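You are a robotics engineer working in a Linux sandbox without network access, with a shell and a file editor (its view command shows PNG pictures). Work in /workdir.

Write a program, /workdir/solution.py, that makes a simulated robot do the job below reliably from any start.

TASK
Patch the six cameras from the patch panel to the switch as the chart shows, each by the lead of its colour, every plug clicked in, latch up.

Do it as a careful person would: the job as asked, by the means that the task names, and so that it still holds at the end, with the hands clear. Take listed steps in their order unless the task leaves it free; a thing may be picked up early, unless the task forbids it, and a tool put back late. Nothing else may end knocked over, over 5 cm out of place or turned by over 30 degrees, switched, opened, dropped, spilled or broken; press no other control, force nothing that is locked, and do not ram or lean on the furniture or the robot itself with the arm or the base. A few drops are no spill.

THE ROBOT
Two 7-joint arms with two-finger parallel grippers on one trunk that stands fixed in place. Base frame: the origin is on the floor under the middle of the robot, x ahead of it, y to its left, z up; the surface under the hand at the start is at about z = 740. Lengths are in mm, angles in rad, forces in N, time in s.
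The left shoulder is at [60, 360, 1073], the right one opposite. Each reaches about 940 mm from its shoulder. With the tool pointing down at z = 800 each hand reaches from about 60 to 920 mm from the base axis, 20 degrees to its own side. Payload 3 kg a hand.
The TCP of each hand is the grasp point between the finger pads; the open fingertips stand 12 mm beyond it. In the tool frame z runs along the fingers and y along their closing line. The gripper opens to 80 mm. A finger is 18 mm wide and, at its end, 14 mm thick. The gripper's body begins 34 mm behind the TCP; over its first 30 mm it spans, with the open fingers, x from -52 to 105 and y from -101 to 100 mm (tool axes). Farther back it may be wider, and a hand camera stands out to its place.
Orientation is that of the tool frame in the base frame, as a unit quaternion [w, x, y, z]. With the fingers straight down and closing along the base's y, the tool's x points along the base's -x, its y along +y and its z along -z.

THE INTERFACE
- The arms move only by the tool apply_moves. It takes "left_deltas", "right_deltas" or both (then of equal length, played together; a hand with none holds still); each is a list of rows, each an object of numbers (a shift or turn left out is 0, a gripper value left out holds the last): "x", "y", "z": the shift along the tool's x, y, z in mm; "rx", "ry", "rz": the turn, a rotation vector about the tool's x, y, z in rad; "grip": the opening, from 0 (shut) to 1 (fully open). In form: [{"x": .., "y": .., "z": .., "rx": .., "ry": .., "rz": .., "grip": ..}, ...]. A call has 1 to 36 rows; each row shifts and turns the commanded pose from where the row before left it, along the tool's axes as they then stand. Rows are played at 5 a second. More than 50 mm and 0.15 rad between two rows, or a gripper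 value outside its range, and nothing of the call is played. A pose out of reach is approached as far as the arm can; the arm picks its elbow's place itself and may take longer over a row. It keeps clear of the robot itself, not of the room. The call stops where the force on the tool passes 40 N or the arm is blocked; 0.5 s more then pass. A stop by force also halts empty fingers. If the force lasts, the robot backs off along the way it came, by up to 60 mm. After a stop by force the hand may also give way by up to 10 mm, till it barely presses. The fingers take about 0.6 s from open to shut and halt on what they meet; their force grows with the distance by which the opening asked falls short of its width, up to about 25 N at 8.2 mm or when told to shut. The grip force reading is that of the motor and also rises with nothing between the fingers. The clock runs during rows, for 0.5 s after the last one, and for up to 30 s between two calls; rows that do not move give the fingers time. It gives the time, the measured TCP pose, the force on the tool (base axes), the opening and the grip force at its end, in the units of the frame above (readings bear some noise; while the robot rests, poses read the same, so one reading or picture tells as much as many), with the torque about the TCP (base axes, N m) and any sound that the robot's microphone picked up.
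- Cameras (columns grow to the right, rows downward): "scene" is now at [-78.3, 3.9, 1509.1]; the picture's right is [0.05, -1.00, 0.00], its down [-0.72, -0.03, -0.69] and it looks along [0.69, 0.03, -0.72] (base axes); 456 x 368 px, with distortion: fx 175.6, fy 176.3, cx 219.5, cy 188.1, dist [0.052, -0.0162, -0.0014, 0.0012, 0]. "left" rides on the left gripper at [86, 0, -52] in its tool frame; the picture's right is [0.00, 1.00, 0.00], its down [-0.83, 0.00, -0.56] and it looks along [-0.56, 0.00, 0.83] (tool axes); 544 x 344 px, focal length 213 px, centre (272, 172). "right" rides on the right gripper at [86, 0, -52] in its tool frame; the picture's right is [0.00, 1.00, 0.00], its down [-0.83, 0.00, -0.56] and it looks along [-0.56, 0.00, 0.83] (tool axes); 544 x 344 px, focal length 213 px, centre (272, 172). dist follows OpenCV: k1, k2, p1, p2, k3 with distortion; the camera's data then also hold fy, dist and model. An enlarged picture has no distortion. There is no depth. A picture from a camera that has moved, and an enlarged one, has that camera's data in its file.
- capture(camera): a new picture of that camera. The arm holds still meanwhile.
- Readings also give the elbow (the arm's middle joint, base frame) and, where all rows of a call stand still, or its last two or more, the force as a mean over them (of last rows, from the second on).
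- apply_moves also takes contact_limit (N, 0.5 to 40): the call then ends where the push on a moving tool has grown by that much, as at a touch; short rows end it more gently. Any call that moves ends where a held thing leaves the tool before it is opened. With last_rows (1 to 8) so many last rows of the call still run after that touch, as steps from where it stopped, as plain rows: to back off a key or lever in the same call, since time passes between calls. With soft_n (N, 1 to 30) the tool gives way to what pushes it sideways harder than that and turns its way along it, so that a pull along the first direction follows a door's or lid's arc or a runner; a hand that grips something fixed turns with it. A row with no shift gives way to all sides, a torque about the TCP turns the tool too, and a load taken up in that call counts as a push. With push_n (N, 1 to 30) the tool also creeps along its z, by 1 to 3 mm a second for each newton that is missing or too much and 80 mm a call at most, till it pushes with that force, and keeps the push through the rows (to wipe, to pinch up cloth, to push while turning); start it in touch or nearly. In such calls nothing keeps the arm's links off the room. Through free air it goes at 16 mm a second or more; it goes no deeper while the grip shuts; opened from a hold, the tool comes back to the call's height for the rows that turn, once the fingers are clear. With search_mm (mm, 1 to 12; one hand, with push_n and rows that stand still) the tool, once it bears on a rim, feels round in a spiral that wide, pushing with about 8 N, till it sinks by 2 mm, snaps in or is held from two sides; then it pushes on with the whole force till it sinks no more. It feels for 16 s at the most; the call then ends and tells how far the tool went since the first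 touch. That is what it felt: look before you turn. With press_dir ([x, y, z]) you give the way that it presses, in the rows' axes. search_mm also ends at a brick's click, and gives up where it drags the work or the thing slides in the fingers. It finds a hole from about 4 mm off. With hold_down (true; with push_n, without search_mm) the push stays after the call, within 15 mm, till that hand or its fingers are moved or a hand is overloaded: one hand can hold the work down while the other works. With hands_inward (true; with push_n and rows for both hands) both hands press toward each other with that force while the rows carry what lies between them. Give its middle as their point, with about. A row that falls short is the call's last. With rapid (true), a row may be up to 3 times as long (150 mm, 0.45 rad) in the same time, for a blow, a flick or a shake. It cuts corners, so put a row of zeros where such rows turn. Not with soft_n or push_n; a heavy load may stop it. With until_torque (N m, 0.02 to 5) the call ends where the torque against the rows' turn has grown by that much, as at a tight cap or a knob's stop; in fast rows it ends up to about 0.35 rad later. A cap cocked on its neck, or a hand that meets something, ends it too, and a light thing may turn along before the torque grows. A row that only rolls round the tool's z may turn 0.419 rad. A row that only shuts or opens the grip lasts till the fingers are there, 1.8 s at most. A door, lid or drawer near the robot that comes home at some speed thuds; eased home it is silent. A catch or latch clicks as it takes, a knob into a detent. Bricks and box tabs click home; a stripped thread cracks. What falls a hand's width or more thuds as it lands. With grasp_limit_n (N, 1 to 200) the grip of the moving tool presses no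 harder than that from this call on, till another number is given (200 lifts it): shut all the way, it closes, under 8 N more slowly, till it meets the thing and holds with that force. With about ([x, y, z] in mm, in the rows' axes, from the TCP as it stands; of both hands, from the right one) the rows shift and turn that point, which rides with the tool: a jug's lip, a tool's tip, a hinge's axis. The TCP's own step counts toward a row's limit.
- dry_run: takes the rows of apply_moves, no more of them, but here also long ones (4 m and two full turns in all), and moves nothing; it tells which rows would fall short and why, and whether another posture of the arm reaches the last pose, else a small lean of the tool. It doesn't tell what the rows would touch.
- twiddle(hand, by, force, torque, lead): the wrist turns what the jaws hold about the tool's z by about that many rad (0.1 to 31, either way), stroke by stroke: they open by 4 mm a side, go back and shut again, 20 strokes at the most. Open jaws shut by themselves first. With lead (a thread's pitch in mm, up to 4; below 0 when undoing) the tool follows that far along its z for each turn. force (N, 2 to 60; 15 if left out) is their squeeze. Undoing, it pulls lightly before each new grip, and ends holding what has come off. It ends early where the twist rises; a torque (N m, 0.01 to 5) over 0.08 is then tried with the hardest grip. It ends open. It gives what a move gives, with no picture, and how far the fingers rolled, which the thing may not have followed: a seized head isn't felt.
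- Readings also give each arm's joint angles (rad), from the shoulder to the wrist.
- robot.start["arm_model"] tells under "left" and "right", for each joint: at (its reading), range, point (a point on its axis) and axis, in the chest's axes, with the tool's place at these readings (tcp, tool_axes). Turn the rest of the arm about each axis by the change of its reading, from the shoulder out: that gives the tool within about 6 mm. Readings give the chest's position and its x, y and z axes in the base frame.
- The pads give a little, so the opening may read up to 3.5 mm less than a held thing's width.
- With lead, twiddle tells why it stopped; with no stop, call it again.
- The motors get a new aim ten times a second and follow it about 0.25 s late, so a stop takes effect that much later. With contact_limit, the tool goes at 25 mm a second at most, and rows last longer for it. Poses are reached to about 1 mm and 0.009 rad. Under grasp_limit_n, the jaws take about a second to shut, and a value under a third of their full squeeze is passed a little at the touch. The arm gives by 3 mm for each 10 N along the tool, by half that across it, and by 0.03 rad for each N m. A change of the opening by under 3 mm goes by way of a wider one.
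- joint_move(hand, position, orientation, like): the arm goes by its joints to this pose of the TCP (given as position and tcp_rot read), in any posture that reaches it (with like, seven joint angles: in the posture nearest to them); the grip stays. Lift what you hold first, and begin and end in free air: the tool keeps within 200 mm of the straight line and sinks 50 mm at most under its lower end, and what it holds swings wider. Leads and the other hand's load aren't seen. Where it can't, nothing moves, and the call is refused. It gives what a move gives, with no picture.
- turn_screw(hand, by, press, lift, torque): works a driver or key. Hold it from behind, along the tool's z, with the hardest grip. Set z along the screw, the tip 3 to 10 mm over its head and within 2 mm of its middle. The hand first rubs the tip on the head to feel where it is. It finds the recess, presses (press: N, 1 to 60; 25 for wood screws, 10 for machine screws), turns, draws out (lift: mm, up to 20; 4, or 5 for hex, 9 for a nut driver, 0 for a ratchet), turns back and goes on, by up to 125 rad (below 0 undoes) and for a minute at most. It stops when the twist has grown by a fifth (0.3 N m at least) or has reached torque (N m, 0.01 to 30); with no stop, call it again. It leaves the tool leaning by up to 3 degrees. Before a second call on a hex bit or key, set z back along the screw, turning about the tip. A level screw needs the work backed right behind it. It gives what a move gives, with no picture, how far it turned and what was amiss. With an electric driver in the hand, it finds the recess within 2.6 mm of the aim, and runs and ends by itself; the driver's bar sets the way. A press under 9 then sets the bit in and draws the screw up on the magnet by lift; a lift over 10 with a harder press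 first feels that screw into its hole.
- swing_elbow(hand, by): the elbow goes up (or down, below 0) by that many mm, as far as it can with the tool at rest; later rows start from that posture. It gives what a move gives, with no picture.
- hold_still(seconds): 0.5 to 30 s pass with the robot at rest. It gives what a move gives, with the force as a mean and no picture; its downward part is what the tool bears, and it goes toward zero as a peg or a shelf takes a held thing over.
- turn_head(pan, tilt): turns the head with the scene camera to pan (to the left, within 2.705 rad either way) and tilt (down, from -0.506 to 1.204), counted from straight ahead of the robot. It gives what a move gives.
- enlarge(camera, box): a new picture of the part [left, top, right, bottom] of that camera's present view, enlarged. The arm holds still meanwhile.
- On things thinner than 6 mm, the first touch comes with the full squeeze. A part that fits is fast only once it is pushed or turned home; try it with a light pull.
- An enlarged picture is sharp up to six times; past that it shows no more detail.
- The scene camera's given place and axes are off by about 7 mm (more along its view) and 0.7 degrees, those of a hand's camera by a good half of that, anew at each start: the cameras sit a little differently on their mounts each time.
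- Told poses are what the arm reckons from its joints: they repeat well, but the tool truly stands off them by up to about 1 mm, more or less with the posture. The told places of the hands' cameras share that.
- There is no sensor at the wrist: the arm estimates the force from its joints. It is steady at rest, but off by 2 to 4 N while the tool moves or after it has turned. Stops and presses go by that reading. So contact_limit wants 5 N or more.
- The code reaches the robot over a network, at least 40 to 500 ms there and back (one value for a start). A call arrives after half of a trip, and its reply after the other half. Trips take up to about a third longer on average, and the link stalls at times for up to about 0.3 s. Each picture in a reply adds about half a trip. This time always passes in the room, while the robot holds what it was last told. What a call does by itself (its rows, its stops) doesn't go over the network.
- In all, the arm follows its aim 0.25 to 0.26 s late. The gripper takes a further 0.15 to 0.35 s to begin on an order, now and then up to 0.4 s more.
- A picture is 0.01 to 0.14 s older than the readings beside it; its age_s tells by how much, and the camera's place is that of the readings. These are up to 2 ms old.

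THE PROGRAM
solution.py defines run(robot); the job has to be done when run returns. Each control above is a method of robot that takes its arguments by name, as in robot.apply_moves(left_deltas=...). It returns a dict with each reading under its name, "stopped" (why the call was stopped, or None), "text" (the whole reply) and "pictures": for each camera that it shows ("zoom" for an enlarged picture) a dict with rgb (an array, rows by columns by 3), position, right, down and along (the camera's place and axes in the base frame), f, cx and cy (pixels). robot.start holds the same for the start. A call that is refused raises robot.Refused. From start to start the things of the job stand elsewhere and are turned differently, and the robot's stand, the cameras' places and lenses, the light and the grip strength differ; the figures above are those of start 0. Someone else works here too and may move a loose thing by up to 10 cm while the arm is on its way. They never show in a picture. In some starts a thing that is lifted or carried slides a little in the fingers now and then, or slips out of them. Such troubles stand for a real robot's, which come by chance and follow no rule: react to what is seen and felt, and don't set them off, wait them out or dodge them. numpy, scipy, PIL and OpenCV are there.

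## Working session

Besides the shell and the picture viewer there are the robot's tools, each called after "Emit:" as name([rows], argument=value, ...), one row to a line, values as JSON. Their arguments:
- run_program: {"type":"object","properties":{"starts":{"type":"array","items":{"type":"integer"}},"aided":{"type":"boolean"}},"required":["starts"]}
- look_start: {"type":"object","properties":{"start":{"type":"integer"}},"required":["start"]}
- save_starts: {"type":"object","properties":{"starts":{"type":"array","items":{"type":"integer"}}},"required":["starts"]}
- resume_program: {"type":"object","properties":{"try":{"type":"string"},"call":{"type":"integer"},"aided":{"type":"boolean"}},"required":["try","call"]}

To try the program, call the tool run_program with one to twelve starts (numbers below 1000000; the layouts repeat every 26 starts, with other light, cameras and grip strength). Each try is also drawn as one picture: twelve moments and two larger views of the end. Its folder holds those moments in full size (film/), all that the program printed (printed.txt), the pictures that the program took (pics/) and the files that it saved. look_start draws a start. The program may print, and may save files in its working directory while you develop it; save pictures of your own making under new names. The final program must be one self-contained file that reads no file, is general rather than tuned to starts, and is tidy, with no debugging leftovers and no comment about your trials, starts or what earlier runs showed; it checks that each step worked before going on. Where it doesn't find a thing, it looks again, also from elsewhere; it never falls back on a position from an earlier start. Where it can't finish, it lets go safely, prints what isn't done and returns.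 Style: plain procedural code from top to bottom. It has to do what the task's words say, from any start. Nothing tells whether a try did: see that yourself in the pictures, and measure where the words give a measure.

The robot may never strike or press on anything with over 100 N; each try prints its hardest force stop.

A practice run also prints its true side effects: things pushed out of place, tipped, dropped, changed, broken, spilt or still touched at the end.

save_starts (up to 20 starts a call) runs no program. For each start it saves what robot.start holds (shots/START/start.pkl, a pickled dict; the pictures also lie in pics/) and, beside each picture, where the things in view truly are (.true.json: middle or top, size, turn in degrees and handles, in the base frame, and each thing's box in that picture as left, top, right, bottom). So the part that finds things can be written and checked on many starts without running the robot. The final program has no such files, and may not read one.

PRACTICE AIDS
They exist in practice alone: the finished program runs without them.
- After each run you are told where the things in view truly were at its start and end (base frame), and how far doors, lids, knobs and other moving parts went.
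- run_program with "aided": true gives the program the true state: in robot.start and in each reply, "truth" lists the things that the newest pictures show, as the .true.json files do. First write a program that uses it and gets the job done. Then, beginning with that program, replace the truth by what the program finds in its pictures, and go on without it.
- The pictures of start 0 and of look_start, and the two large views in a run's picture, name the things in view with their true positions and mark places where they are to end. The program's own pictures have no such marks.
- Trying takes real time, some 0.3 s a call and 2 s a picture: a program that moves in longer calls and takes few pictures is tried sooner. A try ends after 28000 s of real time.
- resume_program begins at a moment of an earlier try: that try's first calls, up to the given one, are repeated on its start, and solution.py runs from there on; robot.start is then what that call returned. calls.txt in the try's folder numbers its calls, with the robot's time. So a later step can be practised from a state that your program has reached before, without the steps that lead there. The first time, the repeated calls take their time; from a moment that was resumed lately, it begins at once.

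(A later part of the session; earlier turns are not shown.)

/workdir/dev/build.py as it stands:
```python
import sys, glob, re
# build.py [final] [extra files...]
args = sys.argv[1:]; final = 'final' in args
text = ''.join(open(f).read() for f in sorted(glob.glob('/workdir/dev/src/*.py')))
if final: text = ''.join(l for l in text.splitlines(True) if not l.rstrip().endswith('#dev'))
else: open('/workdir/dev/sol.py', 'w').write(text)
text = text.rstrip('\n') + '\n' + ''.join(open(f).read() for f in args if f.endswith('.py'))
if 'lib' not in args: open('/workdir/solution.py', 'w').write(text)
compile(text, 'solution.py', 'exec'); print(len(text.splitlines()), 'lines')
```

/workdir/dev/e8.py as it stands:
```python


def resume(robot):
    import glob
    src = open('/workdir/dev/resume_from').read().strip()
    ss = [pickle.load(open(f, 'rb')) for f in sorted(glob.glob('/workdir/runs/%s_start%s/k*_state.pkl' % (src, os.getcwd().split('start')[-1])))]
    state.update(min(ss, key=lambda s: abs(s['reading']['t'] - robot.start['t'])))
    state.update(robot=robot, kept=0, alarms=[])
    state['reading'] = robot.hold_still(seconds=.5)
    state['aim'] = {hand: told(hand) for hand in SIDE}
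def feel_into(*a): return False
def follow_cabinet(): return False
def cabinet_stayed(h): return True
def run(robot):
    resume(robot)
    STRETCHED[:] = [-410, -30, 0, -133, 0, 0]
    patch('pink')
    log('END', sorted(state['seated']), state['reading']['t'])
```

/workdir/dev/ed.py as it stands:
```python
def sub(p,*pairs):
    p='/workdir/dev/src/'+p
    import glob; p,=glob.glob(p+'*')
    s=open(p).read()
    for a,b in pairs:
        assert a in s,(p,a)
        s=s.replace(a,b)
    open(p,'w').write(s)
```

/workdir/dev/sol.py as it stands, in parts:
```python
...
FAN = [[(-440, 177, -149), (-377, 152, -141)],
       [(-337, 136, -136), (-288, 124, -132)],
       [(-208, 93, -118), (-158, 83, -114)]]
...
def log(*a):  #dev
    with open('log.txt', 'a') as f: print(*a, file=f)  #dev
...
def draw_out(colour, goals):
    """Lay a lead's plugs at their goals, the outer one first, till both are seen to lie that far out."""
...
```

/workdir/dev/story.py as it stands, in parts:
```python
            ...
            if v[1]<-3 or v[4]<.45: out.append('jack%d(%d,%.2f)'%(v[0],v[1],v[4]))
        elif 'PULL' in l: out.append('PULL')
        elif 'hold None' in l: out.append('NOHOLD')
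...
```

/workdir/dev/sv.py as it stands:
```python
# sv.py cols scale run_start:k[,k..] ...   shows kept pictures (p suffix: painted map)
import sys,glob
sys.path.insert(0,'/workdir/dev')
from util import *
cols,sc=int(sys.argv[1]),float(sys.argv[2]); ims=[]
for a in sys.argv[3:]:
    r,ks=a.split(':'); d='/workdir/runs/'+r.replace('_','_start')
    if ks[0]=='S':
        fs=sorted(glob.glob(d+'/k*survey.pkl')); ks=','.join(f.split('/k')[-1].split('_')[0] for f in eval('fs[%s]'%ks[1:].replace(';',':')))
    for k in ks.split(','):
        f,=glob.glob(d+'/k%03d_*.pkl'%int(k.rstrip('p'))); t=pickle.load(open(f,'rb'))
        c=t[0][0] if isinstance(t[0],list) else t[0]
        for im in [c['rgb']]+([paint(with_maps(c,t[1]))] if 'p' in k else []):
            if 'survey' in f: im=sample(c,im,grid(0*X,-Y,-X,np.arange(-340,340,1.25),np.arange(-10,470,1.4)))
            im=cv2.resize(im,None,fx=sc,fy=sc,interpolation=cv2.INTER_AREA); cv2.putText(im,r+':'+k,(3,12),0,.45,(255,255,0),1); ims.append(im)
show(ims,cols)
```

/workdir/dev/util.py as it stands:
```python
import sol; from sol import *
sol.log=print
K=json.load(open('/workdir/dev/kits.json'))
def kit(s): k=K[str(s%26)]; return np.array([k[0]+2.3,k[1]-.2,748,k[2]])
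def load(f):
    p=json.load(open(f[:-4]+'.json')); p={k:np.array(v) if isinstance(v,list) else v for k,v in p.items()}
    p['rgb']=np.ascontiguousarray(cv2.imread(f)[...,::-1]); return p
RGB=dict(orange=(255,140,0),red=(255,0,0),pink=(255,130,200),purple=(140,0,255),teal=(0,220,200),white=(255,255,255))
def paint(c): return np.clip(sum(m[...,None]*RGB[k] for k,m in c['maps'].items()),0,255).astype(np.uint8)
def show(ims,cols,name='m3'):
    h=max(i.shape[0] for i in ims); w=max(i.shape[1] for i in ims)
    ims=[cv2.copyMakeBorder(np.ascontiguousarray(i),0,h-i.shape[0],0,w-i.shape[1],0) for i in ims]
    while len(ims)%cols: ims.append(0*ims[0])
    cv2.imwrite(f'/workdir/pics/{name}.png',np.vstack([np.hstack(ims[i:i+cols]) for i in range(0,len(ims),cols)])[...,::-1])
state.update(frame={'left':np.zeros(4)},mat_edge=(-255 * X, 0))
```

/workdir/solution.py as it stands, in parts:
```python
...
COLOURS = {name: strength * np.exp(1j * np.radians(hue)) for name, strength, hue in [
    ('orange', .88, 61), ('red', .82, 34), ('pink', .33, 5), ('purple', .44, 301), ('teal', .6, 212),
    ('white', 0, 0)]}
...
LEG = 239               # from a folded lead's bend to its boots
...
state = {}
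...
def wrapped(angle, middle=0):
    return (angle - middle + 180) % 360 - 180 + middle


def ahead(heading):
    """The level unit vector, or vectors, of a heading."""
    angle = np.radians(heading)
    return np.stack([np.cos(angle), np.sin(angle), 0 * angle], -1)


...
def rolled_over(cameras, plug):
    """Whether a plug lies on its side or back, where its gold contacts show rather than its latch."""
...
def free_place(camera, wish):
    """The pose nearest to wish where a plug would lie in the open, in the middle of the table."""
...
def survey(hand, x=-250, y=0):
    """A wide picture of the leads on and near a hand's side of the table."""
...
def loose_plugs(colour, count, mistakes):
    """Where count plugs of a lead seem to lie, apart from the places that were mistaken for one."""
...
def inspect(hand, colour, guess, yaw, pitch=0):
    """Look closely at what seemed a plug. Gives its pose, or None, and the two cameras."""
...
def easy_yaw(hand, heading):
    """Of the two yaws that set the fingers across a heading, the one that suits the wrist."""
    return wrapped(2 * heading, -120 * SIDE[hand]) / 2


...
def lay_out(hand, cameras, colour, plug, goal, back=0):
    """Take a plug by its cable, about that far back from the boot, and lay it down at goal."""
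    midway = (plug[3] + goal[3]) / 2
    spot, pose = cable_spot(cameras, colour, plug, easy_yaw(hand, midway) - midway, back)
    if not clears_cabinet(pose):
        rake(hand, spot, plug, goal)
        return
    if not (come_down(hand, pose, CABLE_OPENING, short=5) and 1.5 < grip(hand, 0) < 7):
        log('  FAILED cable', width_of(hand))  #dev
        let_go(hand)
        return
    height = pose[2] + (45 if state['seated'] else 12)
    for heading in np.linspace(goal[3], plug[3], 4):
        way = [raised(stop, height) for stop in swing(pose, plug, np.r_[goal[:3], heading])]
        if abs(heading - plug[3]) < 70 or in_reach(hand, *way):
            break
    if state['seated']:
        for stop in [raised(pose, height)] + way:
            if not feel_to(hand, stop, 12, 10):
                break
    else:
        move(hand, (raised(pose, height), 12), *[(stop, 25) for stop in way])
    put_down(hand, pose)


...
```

Emit:
resume_program(try="033_start30", call=335)

```text
start 30: the program ran to its end; ended at 948 s after 198 calls; force stops 0; side effects: none; picture: runs/034_start30/film.png
truly, at the start (base frame, mm): orange patch lead middle [650.0, -225.0, 751.0]; first orange patch plug middle [627.0, -83.0, 753.0], turned 1.0 degrees; second orange patch plug middle [669.0, -83.0, 753.0], turned 1.0 degrees; purple patch lead middle [574.0, 161.0, 751.0]; first purple patch plug middle [555.0, 19.0, 753.0], turned -179.0 degrees; second purple patch plug middle [597.0, 20.0, 753.0], turned -179.0 degrees; red patch lead middle [720.0, -224.0, 751.0]; first red patch plug middle [697.0, -82.0, 753.0], turned 1.0 degrees; second red patch plug middle [739.0, -82.0, 753.0], turned 1.0 degrees; white patch lead middle [644.0, 162.0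, 751.0]; first white patch plug middle [625.0, 20.0, 753.0], turned -179.0 degrees; second white patch plug middle [667.0, 21.0, 753.0], turned -179.0 degrees; pink patch lead middle [714.0, 163.0, 751.0]; first pink patch plug middle [695.0, 21.0, 753.0], turned -179.0 degrees; second pink patch plug middle [737.0, 22.0, 753.0], turned -179.0 degrees; teal patch lead middle [580.0, -226.0, 751.0]
truly, at the end (base frame, mm): orange patch lead middle [582.0, -256.0, 750.0]; first orange patch plug middle [456.0, -171.0, 745.0], turned 49.0 degrees; second orange patch plug middle [503.0, -146.0, 746.0], turned 49.0 degrees; purple patch lead middle [501.0, 209.0, 747.0]; first purple patch plug middle [366.0, 138.0, 745.0], turned 121.0 degrees; second purple patch plug middle [408.0, 116.0, 745.0], turned 122.0 degrees; red patch lead middle [677.0, -235.0, 751.0]; first red patch plug middle [575.0, -122.0, 753.0], turned 37.0 degrees; second red patch plug middle [622.0, -114.0, 753.0], turned 37.0 degrees; white patch lead middle [581.0, 191.0, 750.0]; first white patch plug middle [459.0, 97.0, 745.0], turned 132.0 degrees; second white patch plug middle [496.0, 98.0, 746.0], turned 121.0 degrees; pink patch lead middle [538.0, -11.0, 760.0]; first pink patch plug middle [320.0, -101.0, 748.0], turned 41.0 degrees; second pink patch plug middle [776.0, 49.0, 786.0], turned -88.0 degrees; teal patch lead middle [510.0, -277.0, 747.0]
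```

```bash
cd /workdir/dev; sed -i "s/        elif 'PULL' in l/        elif 'ROLLED' in l: out.append('ROLLED')\n&/" story.py; python3 story.py '034*'; grep -E "inspected|gold" ../runs/034_start30/log.txt | cut -c1-70 | paste - -; python3 sv.py 4 .7 '034_30:S0;12'
```

```text
034_start30 | pi8@520 NOPLUG(12.5) | pi8@573 NOPLUG(12.5) | pi8@629 NOPLUG(12.5) | pi8@685 fit12 | pi8@715 fit28 ROLLED LAY OOR NOCABLE | pi8@745 OOR fit29 ROLLED LAY OOR NOCABLE | pi8@778 OOR fit29 ROLLED LAY | pi8@827 fit26 OOR NOTAKE | pi8@857 OOR fit29 ROLLED LAY OOR NOCABLE | pi8@890 OOR NOPLUG(12.5) | END@948

  inspected pink [-221.7   95.3    4.6 -111.5    0.     0. ] fit 0.80 	  gold 0 white 50 
  inspected pink [-405.9  -33.5   -4.1 -135.5   -0.9    0. ] fit 0.81 	  gold 4 white 50 
  inspected pink [-420.3    8.8   -3.  -136.    -0.4    0. ] fit 0.81 	  gold 6 white 50 
  inspected pink [-347.3 -105.3   -3.    25.5    0.     0. ] fit 0.12 	  inspected pink [-300.7  -35.6   12.4  253.5   -2.6  -90. ] fit 0.28 
  gold 0 white 0 ROLLED	  inspected pink [-301.8  -40.    13.9  252.    -2.9  -90. ] fit 0.29 
  gold 0 white 0 ROLLED	  inspected pink [-362.6 -111.3   -2.6 -145.4  -11.    84. ] fit 0.29 
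  gold 0 white 0 ROLLED	  inspected pink [-342.4   -4.5    5.2  267.1   -7.     0. ] fit 0.26 
  gold 0 white 0 	  inspected pink [-343.7    5.2    5.6  261.8   -8.    78. ] fit 0.29 
  gold 0 white 0 ROLLED	  inspected pink [-399.  -121.9   -3.4 -119.5    0.     0. ] fit 0.90 
  gold 5 white 49 	
```

View /workdir/pics/m3.png

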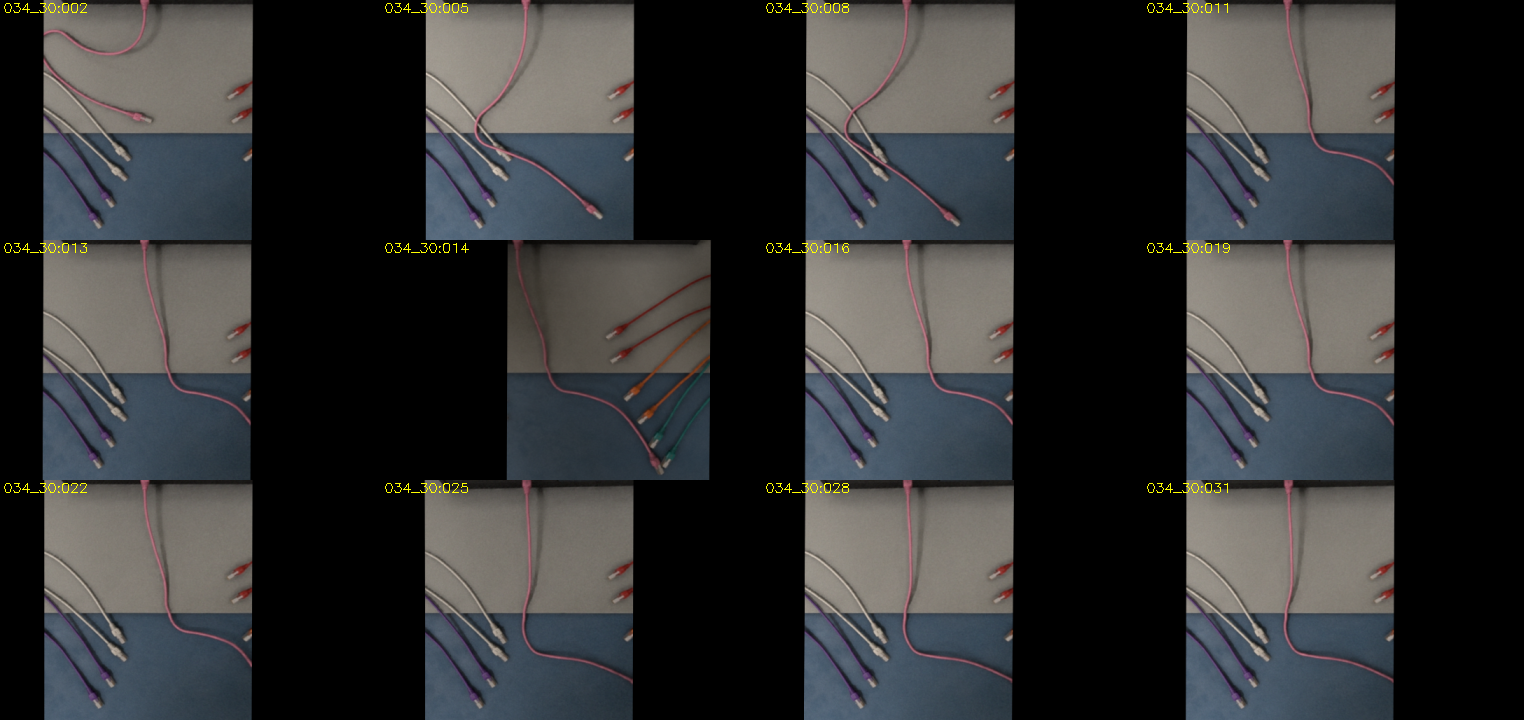

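```bash
cd /workdir/dev; cat > t26.py <<'E'
import glob,re,numpy as np
R=[]
for d in sorted(glob.glob('/workdir/runs/02[5-9]*_start*')+glob.glob('/workdir/runs/03*_start*')):
    try: L=open(d+'/log.txt').read().split('\n')
    except: continue
    seen=[]
    for l in L:
        if l.startswith('  seen'): seen=[(float(a),np.array(b.split(),float)) for a,b in re.findall(r'([\d.]+) \[(.*?)\]',l)]
        m=re.match(r'  inspected (\w+) \[(.*?)\] fit ([-\d.]+) guess \[(.*?)\]',l)
        if m and seen:
            g=np.array(m[4].split(),float); s=min(seen,key=lambda a:np.linalg.norm(a[1][:2]-g[:2]))
            R.append((m[1]=='white',s[0],float(m[3]),seen[2][0] if len(seen)>2 else 0))
R=np.array(R); b=np.arange(.3,.92,.03); print(np.round(b,2))
for w in (0,1):
    r=R[R[:,0]==w]; print('white',w); print(' true ',np.histogram(r[r[:,2]>.4,1],b)[0]); print(' false',np.histogram(r[r[:,2]<=.4,1],b)[0]); print(' third',np.histogram(r[:,3],b)[0])
E
python3 t26.py; python3 seg.py 034_30 700 745 f | cut -c1-220; python3 seg.py 034_30 890 948 f | cut -c1-220
```

```text
[0.3  0.33 0.36 0.39 0.42 0.45 0.48 0.51 0.54 0.57 0.6  0.63 0.66 0.69
 0.72 0.75 0.78 0.81 0.84 0.87 0.9 ]
white 0
 true  [  0   0   0   0   1   0   1   3   2  14  19  39 115 137 131 141  97  53
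  24   2]
 false [ 0  0  2 17 11  5  7  5  0  0  0  4  0  1  2  9  0  0  0  0]
 third [  0   1  69 225 315 166  59   1   1   1   0   0   0   0   0   0   0   0
   0   0]
white 1
 true  [ 0  0  0  0  0  0 17 12 23 12 29 33 13  5  3  1  2  0  0  0]
 false [1 0 1 5 6 5 4 2 3 1 2 1 2 0 3 0 0 1 0 1]
 third [ 4 22 52 72 25  6  0  0  0  0  2  0  0  0  2  0  0  0  0  0]
 r 700.9 [-355 -61 125 30 0] F[-0 -0 1] w 69.4
 inspected pink [-347.3 -105.3 -3. 25.5 0. 0. ] fit 0.12 guess [-350.3 -99.3 -150. ]
 r 704.9 [-200 -400 250 0 -0] F[-1 1 -1] w 69.4
 l 708.5 [-250 0 300 -90 -22] F[0 -2 -0] w 69.8
 l 711.8 [-200 400 250 -0 -0] F[1 -1 -0] w 69.8
 r 715.4 [-250 0 300 90 -22] F[-1 -2 2] w 69.4
 crossings [62 63 64 65 69 70 71 72 73 74]
PATCH pink [8] t 715.4
 r 718.7 [-200 -400 250 -0 -0] F[-0 2 -1] w 69.4
 l 722.2 [-250 -0 300 -90 -22] F[0 -2 -1] w 69.8
 seen pink 0.51 [-297 6 90] 0.44 [-251 44 30] 0.44 [-306 -61 -100] 0.42 [-189 52 20]
 l 726.2 [-200 400 250 0 0] F[1 -1 1] w 69.8
 hold ('right', 0, 8) jack 8
 r 729.9 [-262 -8 125 90 -0] F[-0 -2 0] w 69.4
 r 731.4 [-332 -8 125 90 0] F[1 -1 0] w 69.4
 inspected pink [-300.7 -35.6 12.4 253.5 -2.6 -90. ] fit 0.28 guess [-297.4 6.6 90. ]
 crowding 0.00
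 gold 0 white 0 ROLLED
 cable 21 [ 0 1 3 12 19 27 35 40 42 43 54 46 48 50 51 52 53 54 54 55] [-292.5 -4.7 12. 262.5]
 r 738.2 [-292 -5 100 -98 0] F[0 -2 0] w 13.7
 r 740.8 [-292 -5 39 -98 0] err[-0 -0 56 28 0] F[0 -1 0] w 13.7 ['right hand OOR: row 1 (row 1: joint 7 at its end ; short by 1.0 mm a
 FAILED cable 13.7
 r 741.8 [-293 -5 96 -70 0] F[0 -1 0] w 25.7
 r 743.4 [-293 -5 114 -70 0] F[-0 -1 -0] w 25.7
 r 744.7 [-293 -5 114 -70 0] F[-0 -0 0] w 69.8
PATCH pink [8] t 744.7
 r 890.1 [-339 37 112 -63 -0] F[0 -0 -0] w 70.6
PATCH pink [8] t 890.1
 r 890.9 [-200 -400 250 -0 0] err[-139 437 -138 -62 -0] F[0 -0 -0] w 70.6 ['right hand OOR: row 1 (row 1: joint 7 at its end ; short by 43.0 mm
 unwound right 896.4 [-0.262, 0.075, 0.129, 2.175, -0.009, 0.892, -0.143] []
 l 899.9 [-250 0 300 -90 -22] F[0 -3 -1] w 69.8
 seen pink 0.51 [-389 -94 -130] 0.50 [-345 44 90] 0.48 [-345 -14 -90] 0.46 [-288 89 170]
 l 903.8 [-200 400 250 -0 -0] F[-0 -1 -2] w 69.8
 hold ('right', 180, 8) jack 8
 r 906.5 [-353 -106 125 50 0] F[0 0 -1] w 70.6
 r 908.0 [-407 -61 125 50 -0] F[-0 0 -1] w 70.6
 inspected pink [-399. -121.9 -3.4 -119.5 0. 0. ] fit 0.90 guess [-389.6 -94.7 -130. ]
 crowding 0.00
 gold 5 white 49
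 r 911.1 [-398 -121 100 60 -8] F[0 -0 0] w 21.8
 r 912.4 [-398 -121 28 60 -8] F[1 1 -0] w 21.8
 r 914.4 [-398 -121 6 60 -8] F[-1 -2 0] w 21.8
 r 915.5 [-398 -121 6 60 -8] F[-1 -2 0] w 12.5
 r 920.8 [-41 -52 100 180 -8] F[-1 -4 2] w 12.5
 FAILED to plug in width 12.5 12.5 at jack False
 r 921.6 [-42 -53 100 180 -8] F[0 -0 0] w 12.5
 r 937.0 [-411 -29 100 47 -8] F[1 2 -2] w 12.5
 r 941.5 [-411 -29 6 47 -8] F[-1 1 1] w 12.5
 r 942.5 [-411 -29 7 47 -8] F[-1 1 0] w 26.5
 r 943.8 [-400 -39 10 47 -8] F[-0 2 1] w 55.8
 r 945.4 [-400 -39 28 47 -8] F[1 -1 -0] w 55.8
 r 946.3 [-400 -39 28 47 -8] F[0 -1 0] w 69.4
 r 947.6 [-400 -39 100 47 -8] F[-0 -2 -2] w 69.4
END [4] 947.6
```

```bash
cd /workdir/dev; python3 - <<'E'
from ed import sub
sub('10',("[-400, 0, 0, -155, 0, 0]","[-410, -20, 0, -135, 0, 0]"))
sub('70',("sum(score > .48 for score, _ in found)","sum(score > (.48 if colour == 'white' else .57) for score, _ in found)"))
sub('60',('''def free_place(camera, wish):
    """The pose nearest to wish where a plug would lie in the open, in the middle of the table."""''','''def free_place(camera, wish, colours):
    """The pose nearest to wish where a plug would lie clear of those leads, in the middle of the table."""'''),
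("    taken, cost = np.max(list(camera['maps'].values()), 0), np.linalg.norm(places[..., :2] - wish[:2], axis=2)\n","    taken = np.max([camera['maps'][colour] for colour in colours], 0)\n    cost = np.linalg.norm(places[..., :2] - wish[:2], axis=2)\n"))
sub('80',("free_place(state['overview'], at_ease)","free_place(state['overview'], at_ease, COLOURS if len(empty) == 2 else set(COLOURS) - {colour})"))
E
python3 - <<'E'
s=open('/workdir/dev/e8.py').read()
open('/workdir/dev/e9.py','w').write(s[:s.index('def run(')]+'''def run(robot):
    resume(robot)
    for i in range(4):
        gs = sorted(loose_plugs('red', 2, []), key=lambda p: p[0])
        guess, twin = gs[::-1] if i % 2 else gs
        hand = 'right'
        plug, cameras = inspect(hand, 'red', guess, easy_yaw(hand, guess[3]))
        if plug is None: continue
        rolled_over(cameras, plug)
        turn = 25 * np.sign((twin - plug)[:3] @ ahead(twin[3] + 90))
        goal = np.r_[twin[:3] + LEG * (ahead(twin[3] + turn) - ahead(twin[3])), wrapped(twin[3] + turn, plug[3])]
        log('GOAL', goal)
        lay_out(hand, cameras, 'red', plug, goal)
    survey('right')
    log('END', sorted(state['seated']), state['reading']['t'])
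''')
E
python3 build.py e9.py; sed -i 's/(45 if state/(85 if state/' ../solution.py
```

```text
1275 lines
```

Emit:
resume_program(try="033_start30", call=335)

```text
start 30: the program ran to its end; ended at 691 s after 88 calls; force stops 0; side effects: none; picture: runs/035_start30/film.png
truly, at the start (base frame, mm): orange patch lead middle [650.0, -225.0, 751.0]; first orange patch plug middle [627.0, -83.0, 753.0], turned 1.0 degrees; second orange patch plug middle [669.0, -83.0, 753.0], turned 1.0 degrees; purple patch lead middle [574.0, 161.0, 751.0]; first purple patch plug middle [555.0, 19.0, 753.0], turned -179.0 degrees; second purple patch plug middle [597.0, 20.0, 753.0], turned -179.0 degrees; red patch lead middle [720.0, -224.0, 751.0]; first red patch plug middle [697.0, -82.0, 753.0], turned 1.0 degrees; second red patch plug middle [739.0, -82.0, 753.0], turned 1.0 degrees; white patch lead middle [644.0, 162.0, 751.0]; first white patch plug middle [625.0, 20.0, 753.0], turned -179.0 degrees; second white patch plug middle [667.0, 21.0, 753.0], turned -179.0 degrees; pink patch lead middle [714.0, 163.0, 751.0]; first pink patch plug middle [695.0, 21.0, 753.0], turned -179.0 degrees; second pink patch plug middle [737.0, 22.0, 753.0], turned -179.0 degrees; teal patch lead middle [580.0, -226.0, 751.0]
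truly, at the end (base frame, mm): orange patch lead middle [582.0, -256.0, 750.0]; first orange patch plug middle [456.0, -171.0, 745.0], turned 49.0 degrees; second orange patch plug middle [499.0, -150.0, 746.0], turned 53.0 degrees; purple patch lead middle [501.0, 209.0, 747.0]; first purple patch plug middle [366.0, 138.0, 745.0], turned 121.0 degrees; second purple patch plug middle [408.0, 116.0, 745.0], turned 122.0 degrees; red patch lead middle [688.0, -204.0, 751.0]; first red patch plug middle [608.0, -76.0, 755.0], turned -141.0 degrees; second red patch plug middle [541.0, -170.0, 753.0], turned -115.0 degrees; white patch lead middle [581.0, 191.0, 750.0]; first white patch plug middle [459.0, 97.0, 745.0], turned 133.0 degrees; second white patch plug middle [500.0, 91.0, 746.0], turned 129.0 degrees; pink patch lead middle [677.0, 149.0, 759.0]; first pink patch plug middle [569.0, 59.0, 753.0], turned 160.0 degrees; second pink patch plug middle [783.0, 50.0, 786.0], turned -89.0 degrees; teal patch lead middle [510.0, -277.0, 747.0]
```

```bash
cd /workdir/dev; grep -E "inspected|gold|GOAL|FAIL" ../runs/035_start30/log.txt | cut -c1-70; python3 sv.py 3 .9 '035_30:S0;9'
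```

```text
  inspected red [-218.6  -90.7    4.2  125.5    0.     0. ] fit 0.74 g
  gold 0 white 49 
GOAL [-80.2 -34.9   5.  105. ]
  inspected red [-81.9 -34.    6.9 109.3   0.    0. ] fit 0.56 guess [
  gold 20 white 3 ROLLED
GOAL [-238.5 -119.     5.   135. ]
  inspected red [-248.  -125.2    9.5  120.8    0.   -33. ] fit 0.70 g
  gold 2 white 5 
GOAL [-348.5 -152.4    5.   265. ]
  FAILED cable 7.0
  inspected red [-252.1 -119.7    3.9  148.5  -10.     0. ] fit 0.49 g
  gold 33 white 18 ROLLED
GOAL [-182.   -41.9    5.   125. ]
```

View /workdir/pics/m3.png

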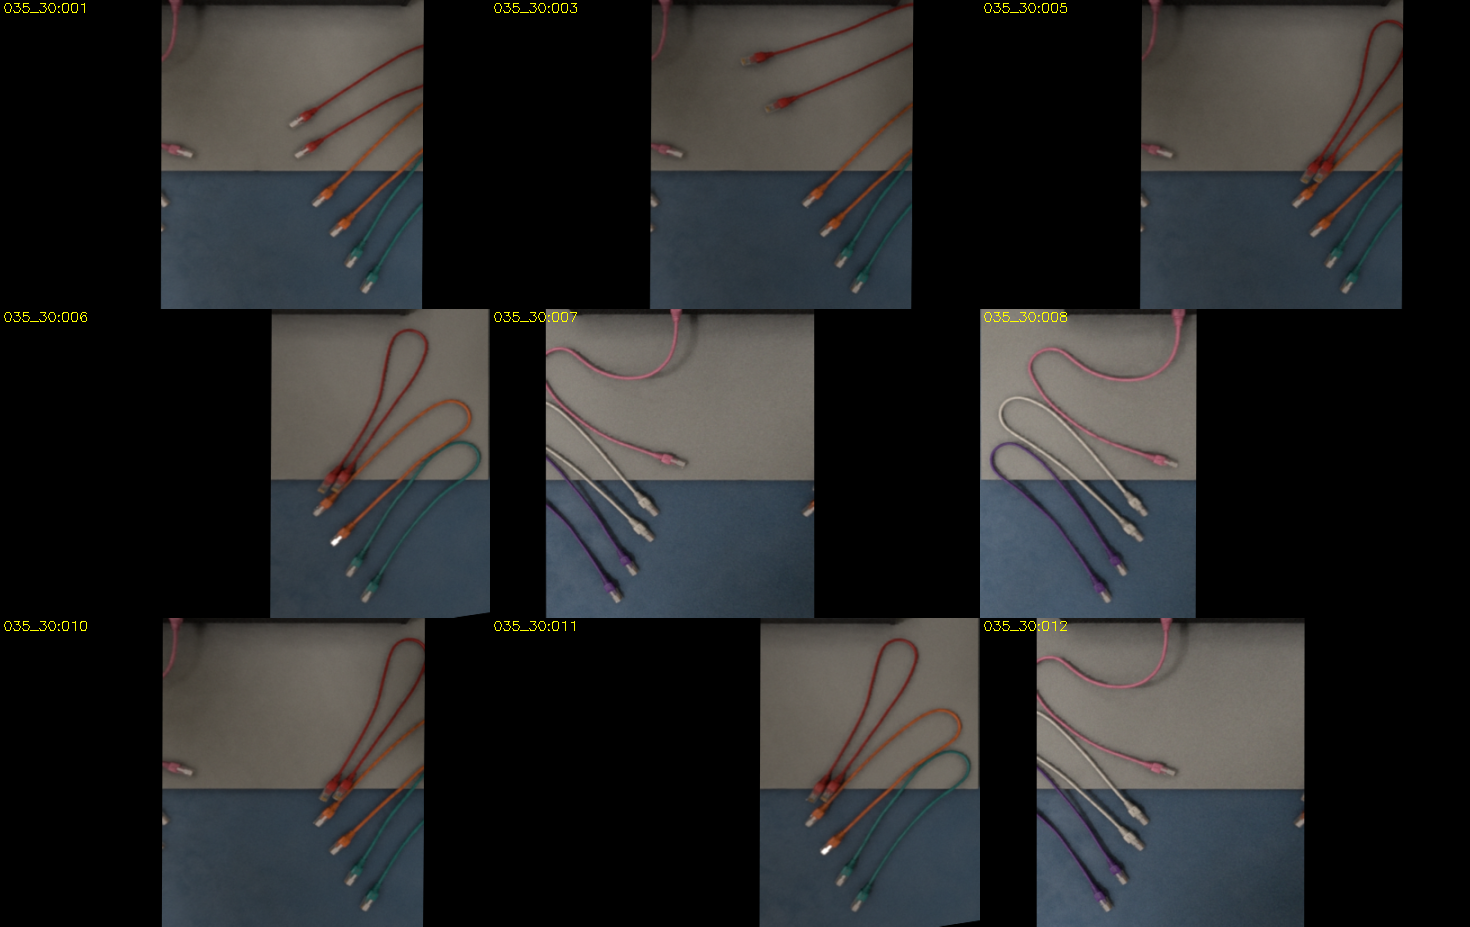

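```bash
cd /workdir/dev; python3 - <<'E'
s=open('/workdir/dev/e8.py').read()
open('/workdir/dev/e9.py','w').write(s[:s.index('def run(')]+'''def run(robot):
    resume(robot)
    for i in range(8):
        guess, twin = sorted(loose_plugs('red', 2, []), key=lambda p: p[0])
        hand = 'right'
        plug, cameras = inspect(hand, 'red', guess, easy_yaw(hand, guess[3]))
        if plug is None: continue
        rolled_over(cameras, plug)
        turn = 25 * np.sign((twin - plug)[:3] @ ahead(plug[3] + 90))
        goal = np.r_[twin[:3] + LEG * (ahead(plug[3] + turn) - ahead(plug[3])), plug[3] + turn]
        log('GOAL', goal)
        lay_out(hand, cameras, 'red', plug, goal)
        draw_out('red', [np.array([x, -y, 0, -heading]) for x, y, heading in FAN[2]])
    survey('right')
    log('END', sorted(state['seated']), state['reading']['t'])
''')
E
python3 build.py e9.py
```

```text
1275 lines
```

Emit:
resume_program(try="033_start30", call=335)

```text
start 30: the program ran to its end; ended at 1477 s after 493 calls; force stops 3, the hardest at 40 N; side effects: none; picture: runs/036_start30/film.png
truly, at the start (base frame, mm): orange patch lead middle [650.0, -225.0, 751.0]; first orange patch plug middle [627.0, -83.0, 753.0], turned 1.0 degrees; second orange patch plug middle [669.0, -83.0, 753.0], turned 1.0 degrees; purple patch lead middle [574.0, 161.0, 751.0]; first purple patch plug middle [555.0, 19.0, 753.0], turned -179.0 degrees; second purple patch plug middle [597.0, 20.0, 753.0], turned -179.0 degrees; red patch lead middle [720.0, -224.0, 751.0]; first red patch plug middle [697.0, -82.0, 753.0], turned 1.0 degrees; second red patch plug middle [739.0, -82.0, 753.0], turned 1.0 degrees; white patch lead middle [644.0, 162.0, 751.0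]; first white patch plug middle [625.0, 20.0, 753.0], turned -179.0 degrees; second white patch plug middle [667.0, 21.0, 753.0], turned -179.0 degrees; pink patch lead middle [714.0, 163.0, 751.0]; first pink patch plug middle [695.0, 21.0, 753.0], turned -179.0 degrees; second pink patch plug middle [737.0, 22.0, 753.0], turned -179.0 degrees; teal patch lead middle [580.0, -226.0, 751.0]
truly, at the end (base frame, mm): orange patch lead middle [582.0, -256.0, 750.0]; first orange patch plug middle [456.0, -171.0, 745.0], turned 49.0 degrees; second orange patch plug middle [503.0, -146.0, 746.0], turned 49.0 degrees; purple patch lead middle [501.0, 209.0, 747.0]; first purple patch plug middle [366.0, 138.0, 745.0], turned 121.0 degrees; second purple patch plug middle [408.0, 116.0, 745.0], turned 122.0 degrees; red patch lead middle [677.0, -190.0, 753.0]; first red patch plug middle [542.0, -155.0, 753.0], turned 77.0 degrees; second red patch plug middle [547.0, -140.0, 753.0], turned 61.0 degrees; white patch lead middle [581.0, 191.0, 750.0]; first white patch plug middle [459.0, 97.0, 745.0], turned 133.0 degrees; second white patch plug middle [500.0, 91.0, 746.0], turned 129.0 degrees; pink patch lead middle [677.0, 149.0, 759.0]; first pink patch plug middle [568.0, 58.0, 753.0], turned 159.0 degrees; second pink patch plug middle [783.0, 51.0, 786.0], turned -89.0 degrees; teal patch lead middle [510.0, -277.0, 747.0]
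```

```bash
cd /workdir/dev; grep -E "gold|GOAL|FAIL" ../runs/036_start30/log.txt | cut -c1-70; ks=$(grep -E "GOAL|survey" ../runs/036_start30/log.txt | grep -A1 GOAL | grep -o 'k[0-9]\+' | tr -d k | paste -sd,); python3 sv.py 4 .7 036_30:$ks
```

```text
  gold 0 white 49 
GOAL [-77.2 -41.    5.  101.2]
  gold 6 white 50 
GOAL [-83.4  31.9   5.  135.7]
  gold 26 white 7 ROLLED
GOAL [  5.7  99.1   5.  114.2]
  gold 26 white 7 ROLLED
GOAL [  7.9  96.5   5.  113.5]
  gold 25 white 6 ROLLED
GOAL [ 11.   94.4   5.  112. ]
  gold 26 white 7 ROLLED
GOAL [ 13.9  91.4   5.  112. ]
  gold 70 white 10 ROLLED
GOAL [-137.7   53.9    5.  -205. ]
  gold 1 white 50 
GOAL [-108.1   20.5    5.   120.5]
```

View /workdir/pics/m3.png

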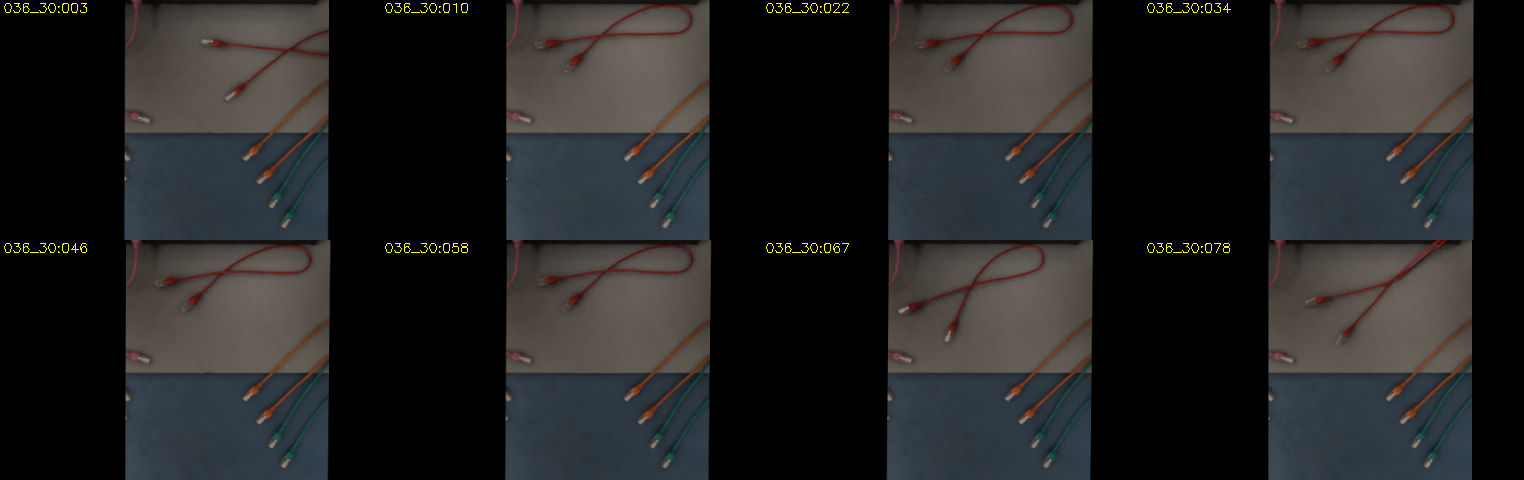

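```bash
cd /workdir/dev; python3 story.py '036*'; grep -n "SPREAD" ../runs/036_start30/log.txt | head -8; grep -B3 "passed its limit" ../runs/036_start30/log.txt | cut -c1-150; sed -n '/k010_survey/,/k014_survey/p' ../runs/036_start30/log.txt | sed -E 's/ el \[.*q \[[^]]*\]//; s/ +/ /g' | cut -c1-230
```

```text
036_start30 FORCE sre sre sre sre sre sre sre ROLLED sre sre sre sre sre ROLLED sre sre sre sre sre ROLLED sre sre sre sre sre ROLLED sre sre sre ROLLED sre sre sre sre FORCE FORCE sre | END@1477

30:SPREAD red t 560.1
45:SPREAD red t 583.3
88:SPREAD red t 650.6
102:SPREAD red t 672.2
116:SPREAD red t 693.4
130:SPREAD red t 715.0
144:SPREAD red t 736.6
173:SPREAD red t 780.7
    right t 543.6 aim [-158.2  -98.2   57.8  117.9    0. ] err [ 0.   0.3 -0.5 -0.2 -0.1] F [0.4, -0.1, 0.9] w 3.1 el [ 313. -325. 1277.] q [ 0.   0.7
    right t 546.0 aim [-115.3  -83.3   57.8  109.6   -0. ] err [ 0.4 -0.1  0.2  0.1  0. ] F [-1.5, 0.1, -1.4] w 3.1 el [ 330. -312. 1250.] q [ 0.1  0.
    right t 548.3 aim [-71.  -72.5  57.8 101.2   0. ] err [-0.1  0.6 -0.4 -0.  -0.2] F [1.1, -0.5, 0.1] w 3.1 el [ 347. -297. 1215.] q [ 0.1  0.9  0.3
    right t 550.3 aim [-71.1 -71.9  13.2 101.2  -0.3] err [ 0.5  0.1 17.7 -0.1  0.1] F [-1.0, 0.2, -0.5] w 3.1 el [ 353. -295. 1201.] q [ 0.1  0.9  0.
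--
    right t 1411.6 aim [-174.1  -72.8   57.8  137.2   -0. ] err [-0.6  0.4 -0.1  0.1 -0.3] F [-0.3, -0.4, 0.4] w 3.1 el [ 267. -223. 1285.] q [ 0.7  0
    right t 1414.3 aim [-134.3  -38.2   57.8  128.8   -0. ] err [ 0.2 -0.3  0.4 -0.1 -0.1] F [-1.8, 0.3, -1.2] w 3.1 el [ 285. -207. 1253.] q [ 0.7  0
    right t 1416.9 aim [-91.9  -7.1  57.8 120.5  -0. ] err [-0.2 -0.5  0.1  0.4 -0.2] F [0.6, 0.7, 0.5] w 3.1 el [ 305. -194. 1211.] q [ 0.7  0.9 -0.3
    right t 1419.1 aim [-92.   -7.6  13.3 120.9  -0.2] err [ 0.9  1.1  9.9  0.  -0.2] F [0.5, -0.2, 1.0] w 3.1 el [ 311. -188. 1190.] q [ 0.7  1.  -0.
    right t 1421.3 aim [-92.   -7.6  13.2 120.9  -0.2] err [-1.7 -0.   0.1  0.  -0.1] F [-2.0, -0.6, -0.7] w 3.1 el [ 312. -187. 1187.] q [ 0.7  1.  -
 kept k010_survey
 seen red 0.68 [-78 37 100] 0.62 [-115 -5 140] 0.47 [-71 -32 110] 0.38 [-56 -81 -80]
SPREAD red t 650.6
 right t 654.1 aim [-81.7 11.5 125. 140. 0. ] err [ 0.4 -1.1 -0.5 -0.2 0.1] F [0.3, 0.8, -0.1] w 70.2 
 right t 655.6 aim [-126.7 -42.2 125. 140. -0. ] err [ 0.1 -0.1 -0.1 -0.2 0.1] F [0.7, 0.7, 1.5] w 70.2 
 kept k011_inspect_red
 inspected red [-115. -5.8 5.7 139.2 0. 0. ] fit 0.59 guess [-115.7 -5.7 140. ] 
 cable 11 [100 104 109 113 113 110 110 113 118 119] [-90.7 -26.7 4.2 139.2]
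 right t 662.0 aim [-64.7 -34.5 100. -0. 28. ] err [ 0.3 0.2 0.1 -0.2 0.3] F [0.0, 4.0, -3.4] w 0.0 
 right t 662.9 aim [-64.7 -34.5 62. 0. 28. ] err [ 0.2 0.4 0. -0.1 0.2] F [-1.1, 4.5, -2.4] w 0.0 
 right t 665.9 aim [-64.7 -34.5 15.6 0. 28. ] err [1.1 0.2 4.4 0.3 0. ] F [-1.1, -0.1, 7.7] w 0.0 
 right t 667.1 aim [-61.3 -34.4 37.4 0.1 28. ] err [-0.4 -0.5 -1.6 0.3 -0.3] F [0.3, -0.2, -0.6] w 0.0 
 right t 668.4 aim [-61.7 -34.9 100. 0.5 27.6] err [-0.5 -0.3 -1.1 -0. 0. ] F [1.1, -0.4, -1.2] w 0.0 
 right t 672.2 aim [-250. -0. 300. 90. -22.] err [-0.1 -1. -0.8 -0.1 0.1] F [1.0, -2.2, 1.5] w 0.0 
 kept k012_survey
 seen red 0.68 [-78 37 100] 0.63 [-114 -5 140] 0.47 [-69 -35 110] 0.38 [ -55 -150 -80]
SPREAD red t 672.2
 right t 675.5 aim [-80.3 11.5 125. 140. -0. ] err [-0.3 -0.3 -0.6 -0.1 -0. ] F [0.4, -4.3, 2.8] w 0.0 
 right t 677.0 aim [-125.3 -42.2 125. 140. -0. ] err [-0.2 0.1 0.2 0. -0.1] F [0.7, -3.9, 2.3] w 0.0 
 kept k013_inspect_red
 inspected red [-114.5 -6.1 6.1 138.5 0. 0. ] fit 0.60 guess [-114.2 -5.7 140. ] 
 cable 11 [100 105 109 113 113 110 110 113 119 120] [-90.4 -27.1 4.6 141.5]
 right t 683.2 aim [-64. -34.5 100. 0. 28. ] err [ 0.4 -0. 0. -0.3 -0.1] F [0.5, -0.5, -0.4] w 0.0 
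 right t 684.2 aim [-64. -34.5 62. 0. 28. ] err [ 0. 0.3 -0.3 -0.2 0. ] F [0.6, 0.9, 0.6] w 0.0 
 right t 687.1 aim [-63.9 -34.5 15.6 0. 28. ] err [ 0.5 0.7 3.9 -0.1 0.2] F [-1.0, -1.7, 7.9] w 0.0 
 right t 688.3 aim [-60.7 -34.2 37.1 -0. 28.1] err [-0.6 -0.4 -1.9 -0.1 -0.1] F [0.9, -0.9, -1.5] w 0.0 
 right t 689.6 aim [-61.2 -34.6 100. -0.1 28. ] err [ 0.2 -0.5 -1.8 -0. 0. ] F [0.4, -0.2, -2.0] w 0.0 
 right t 693.4 aim [-250. -0.1 300. 90. -22. ] err [ 0.8 -0.5 0.4 0.1 0.1] F [-0.6, -4.0, 2.2] w 0.0 
 kept k014_survey
```

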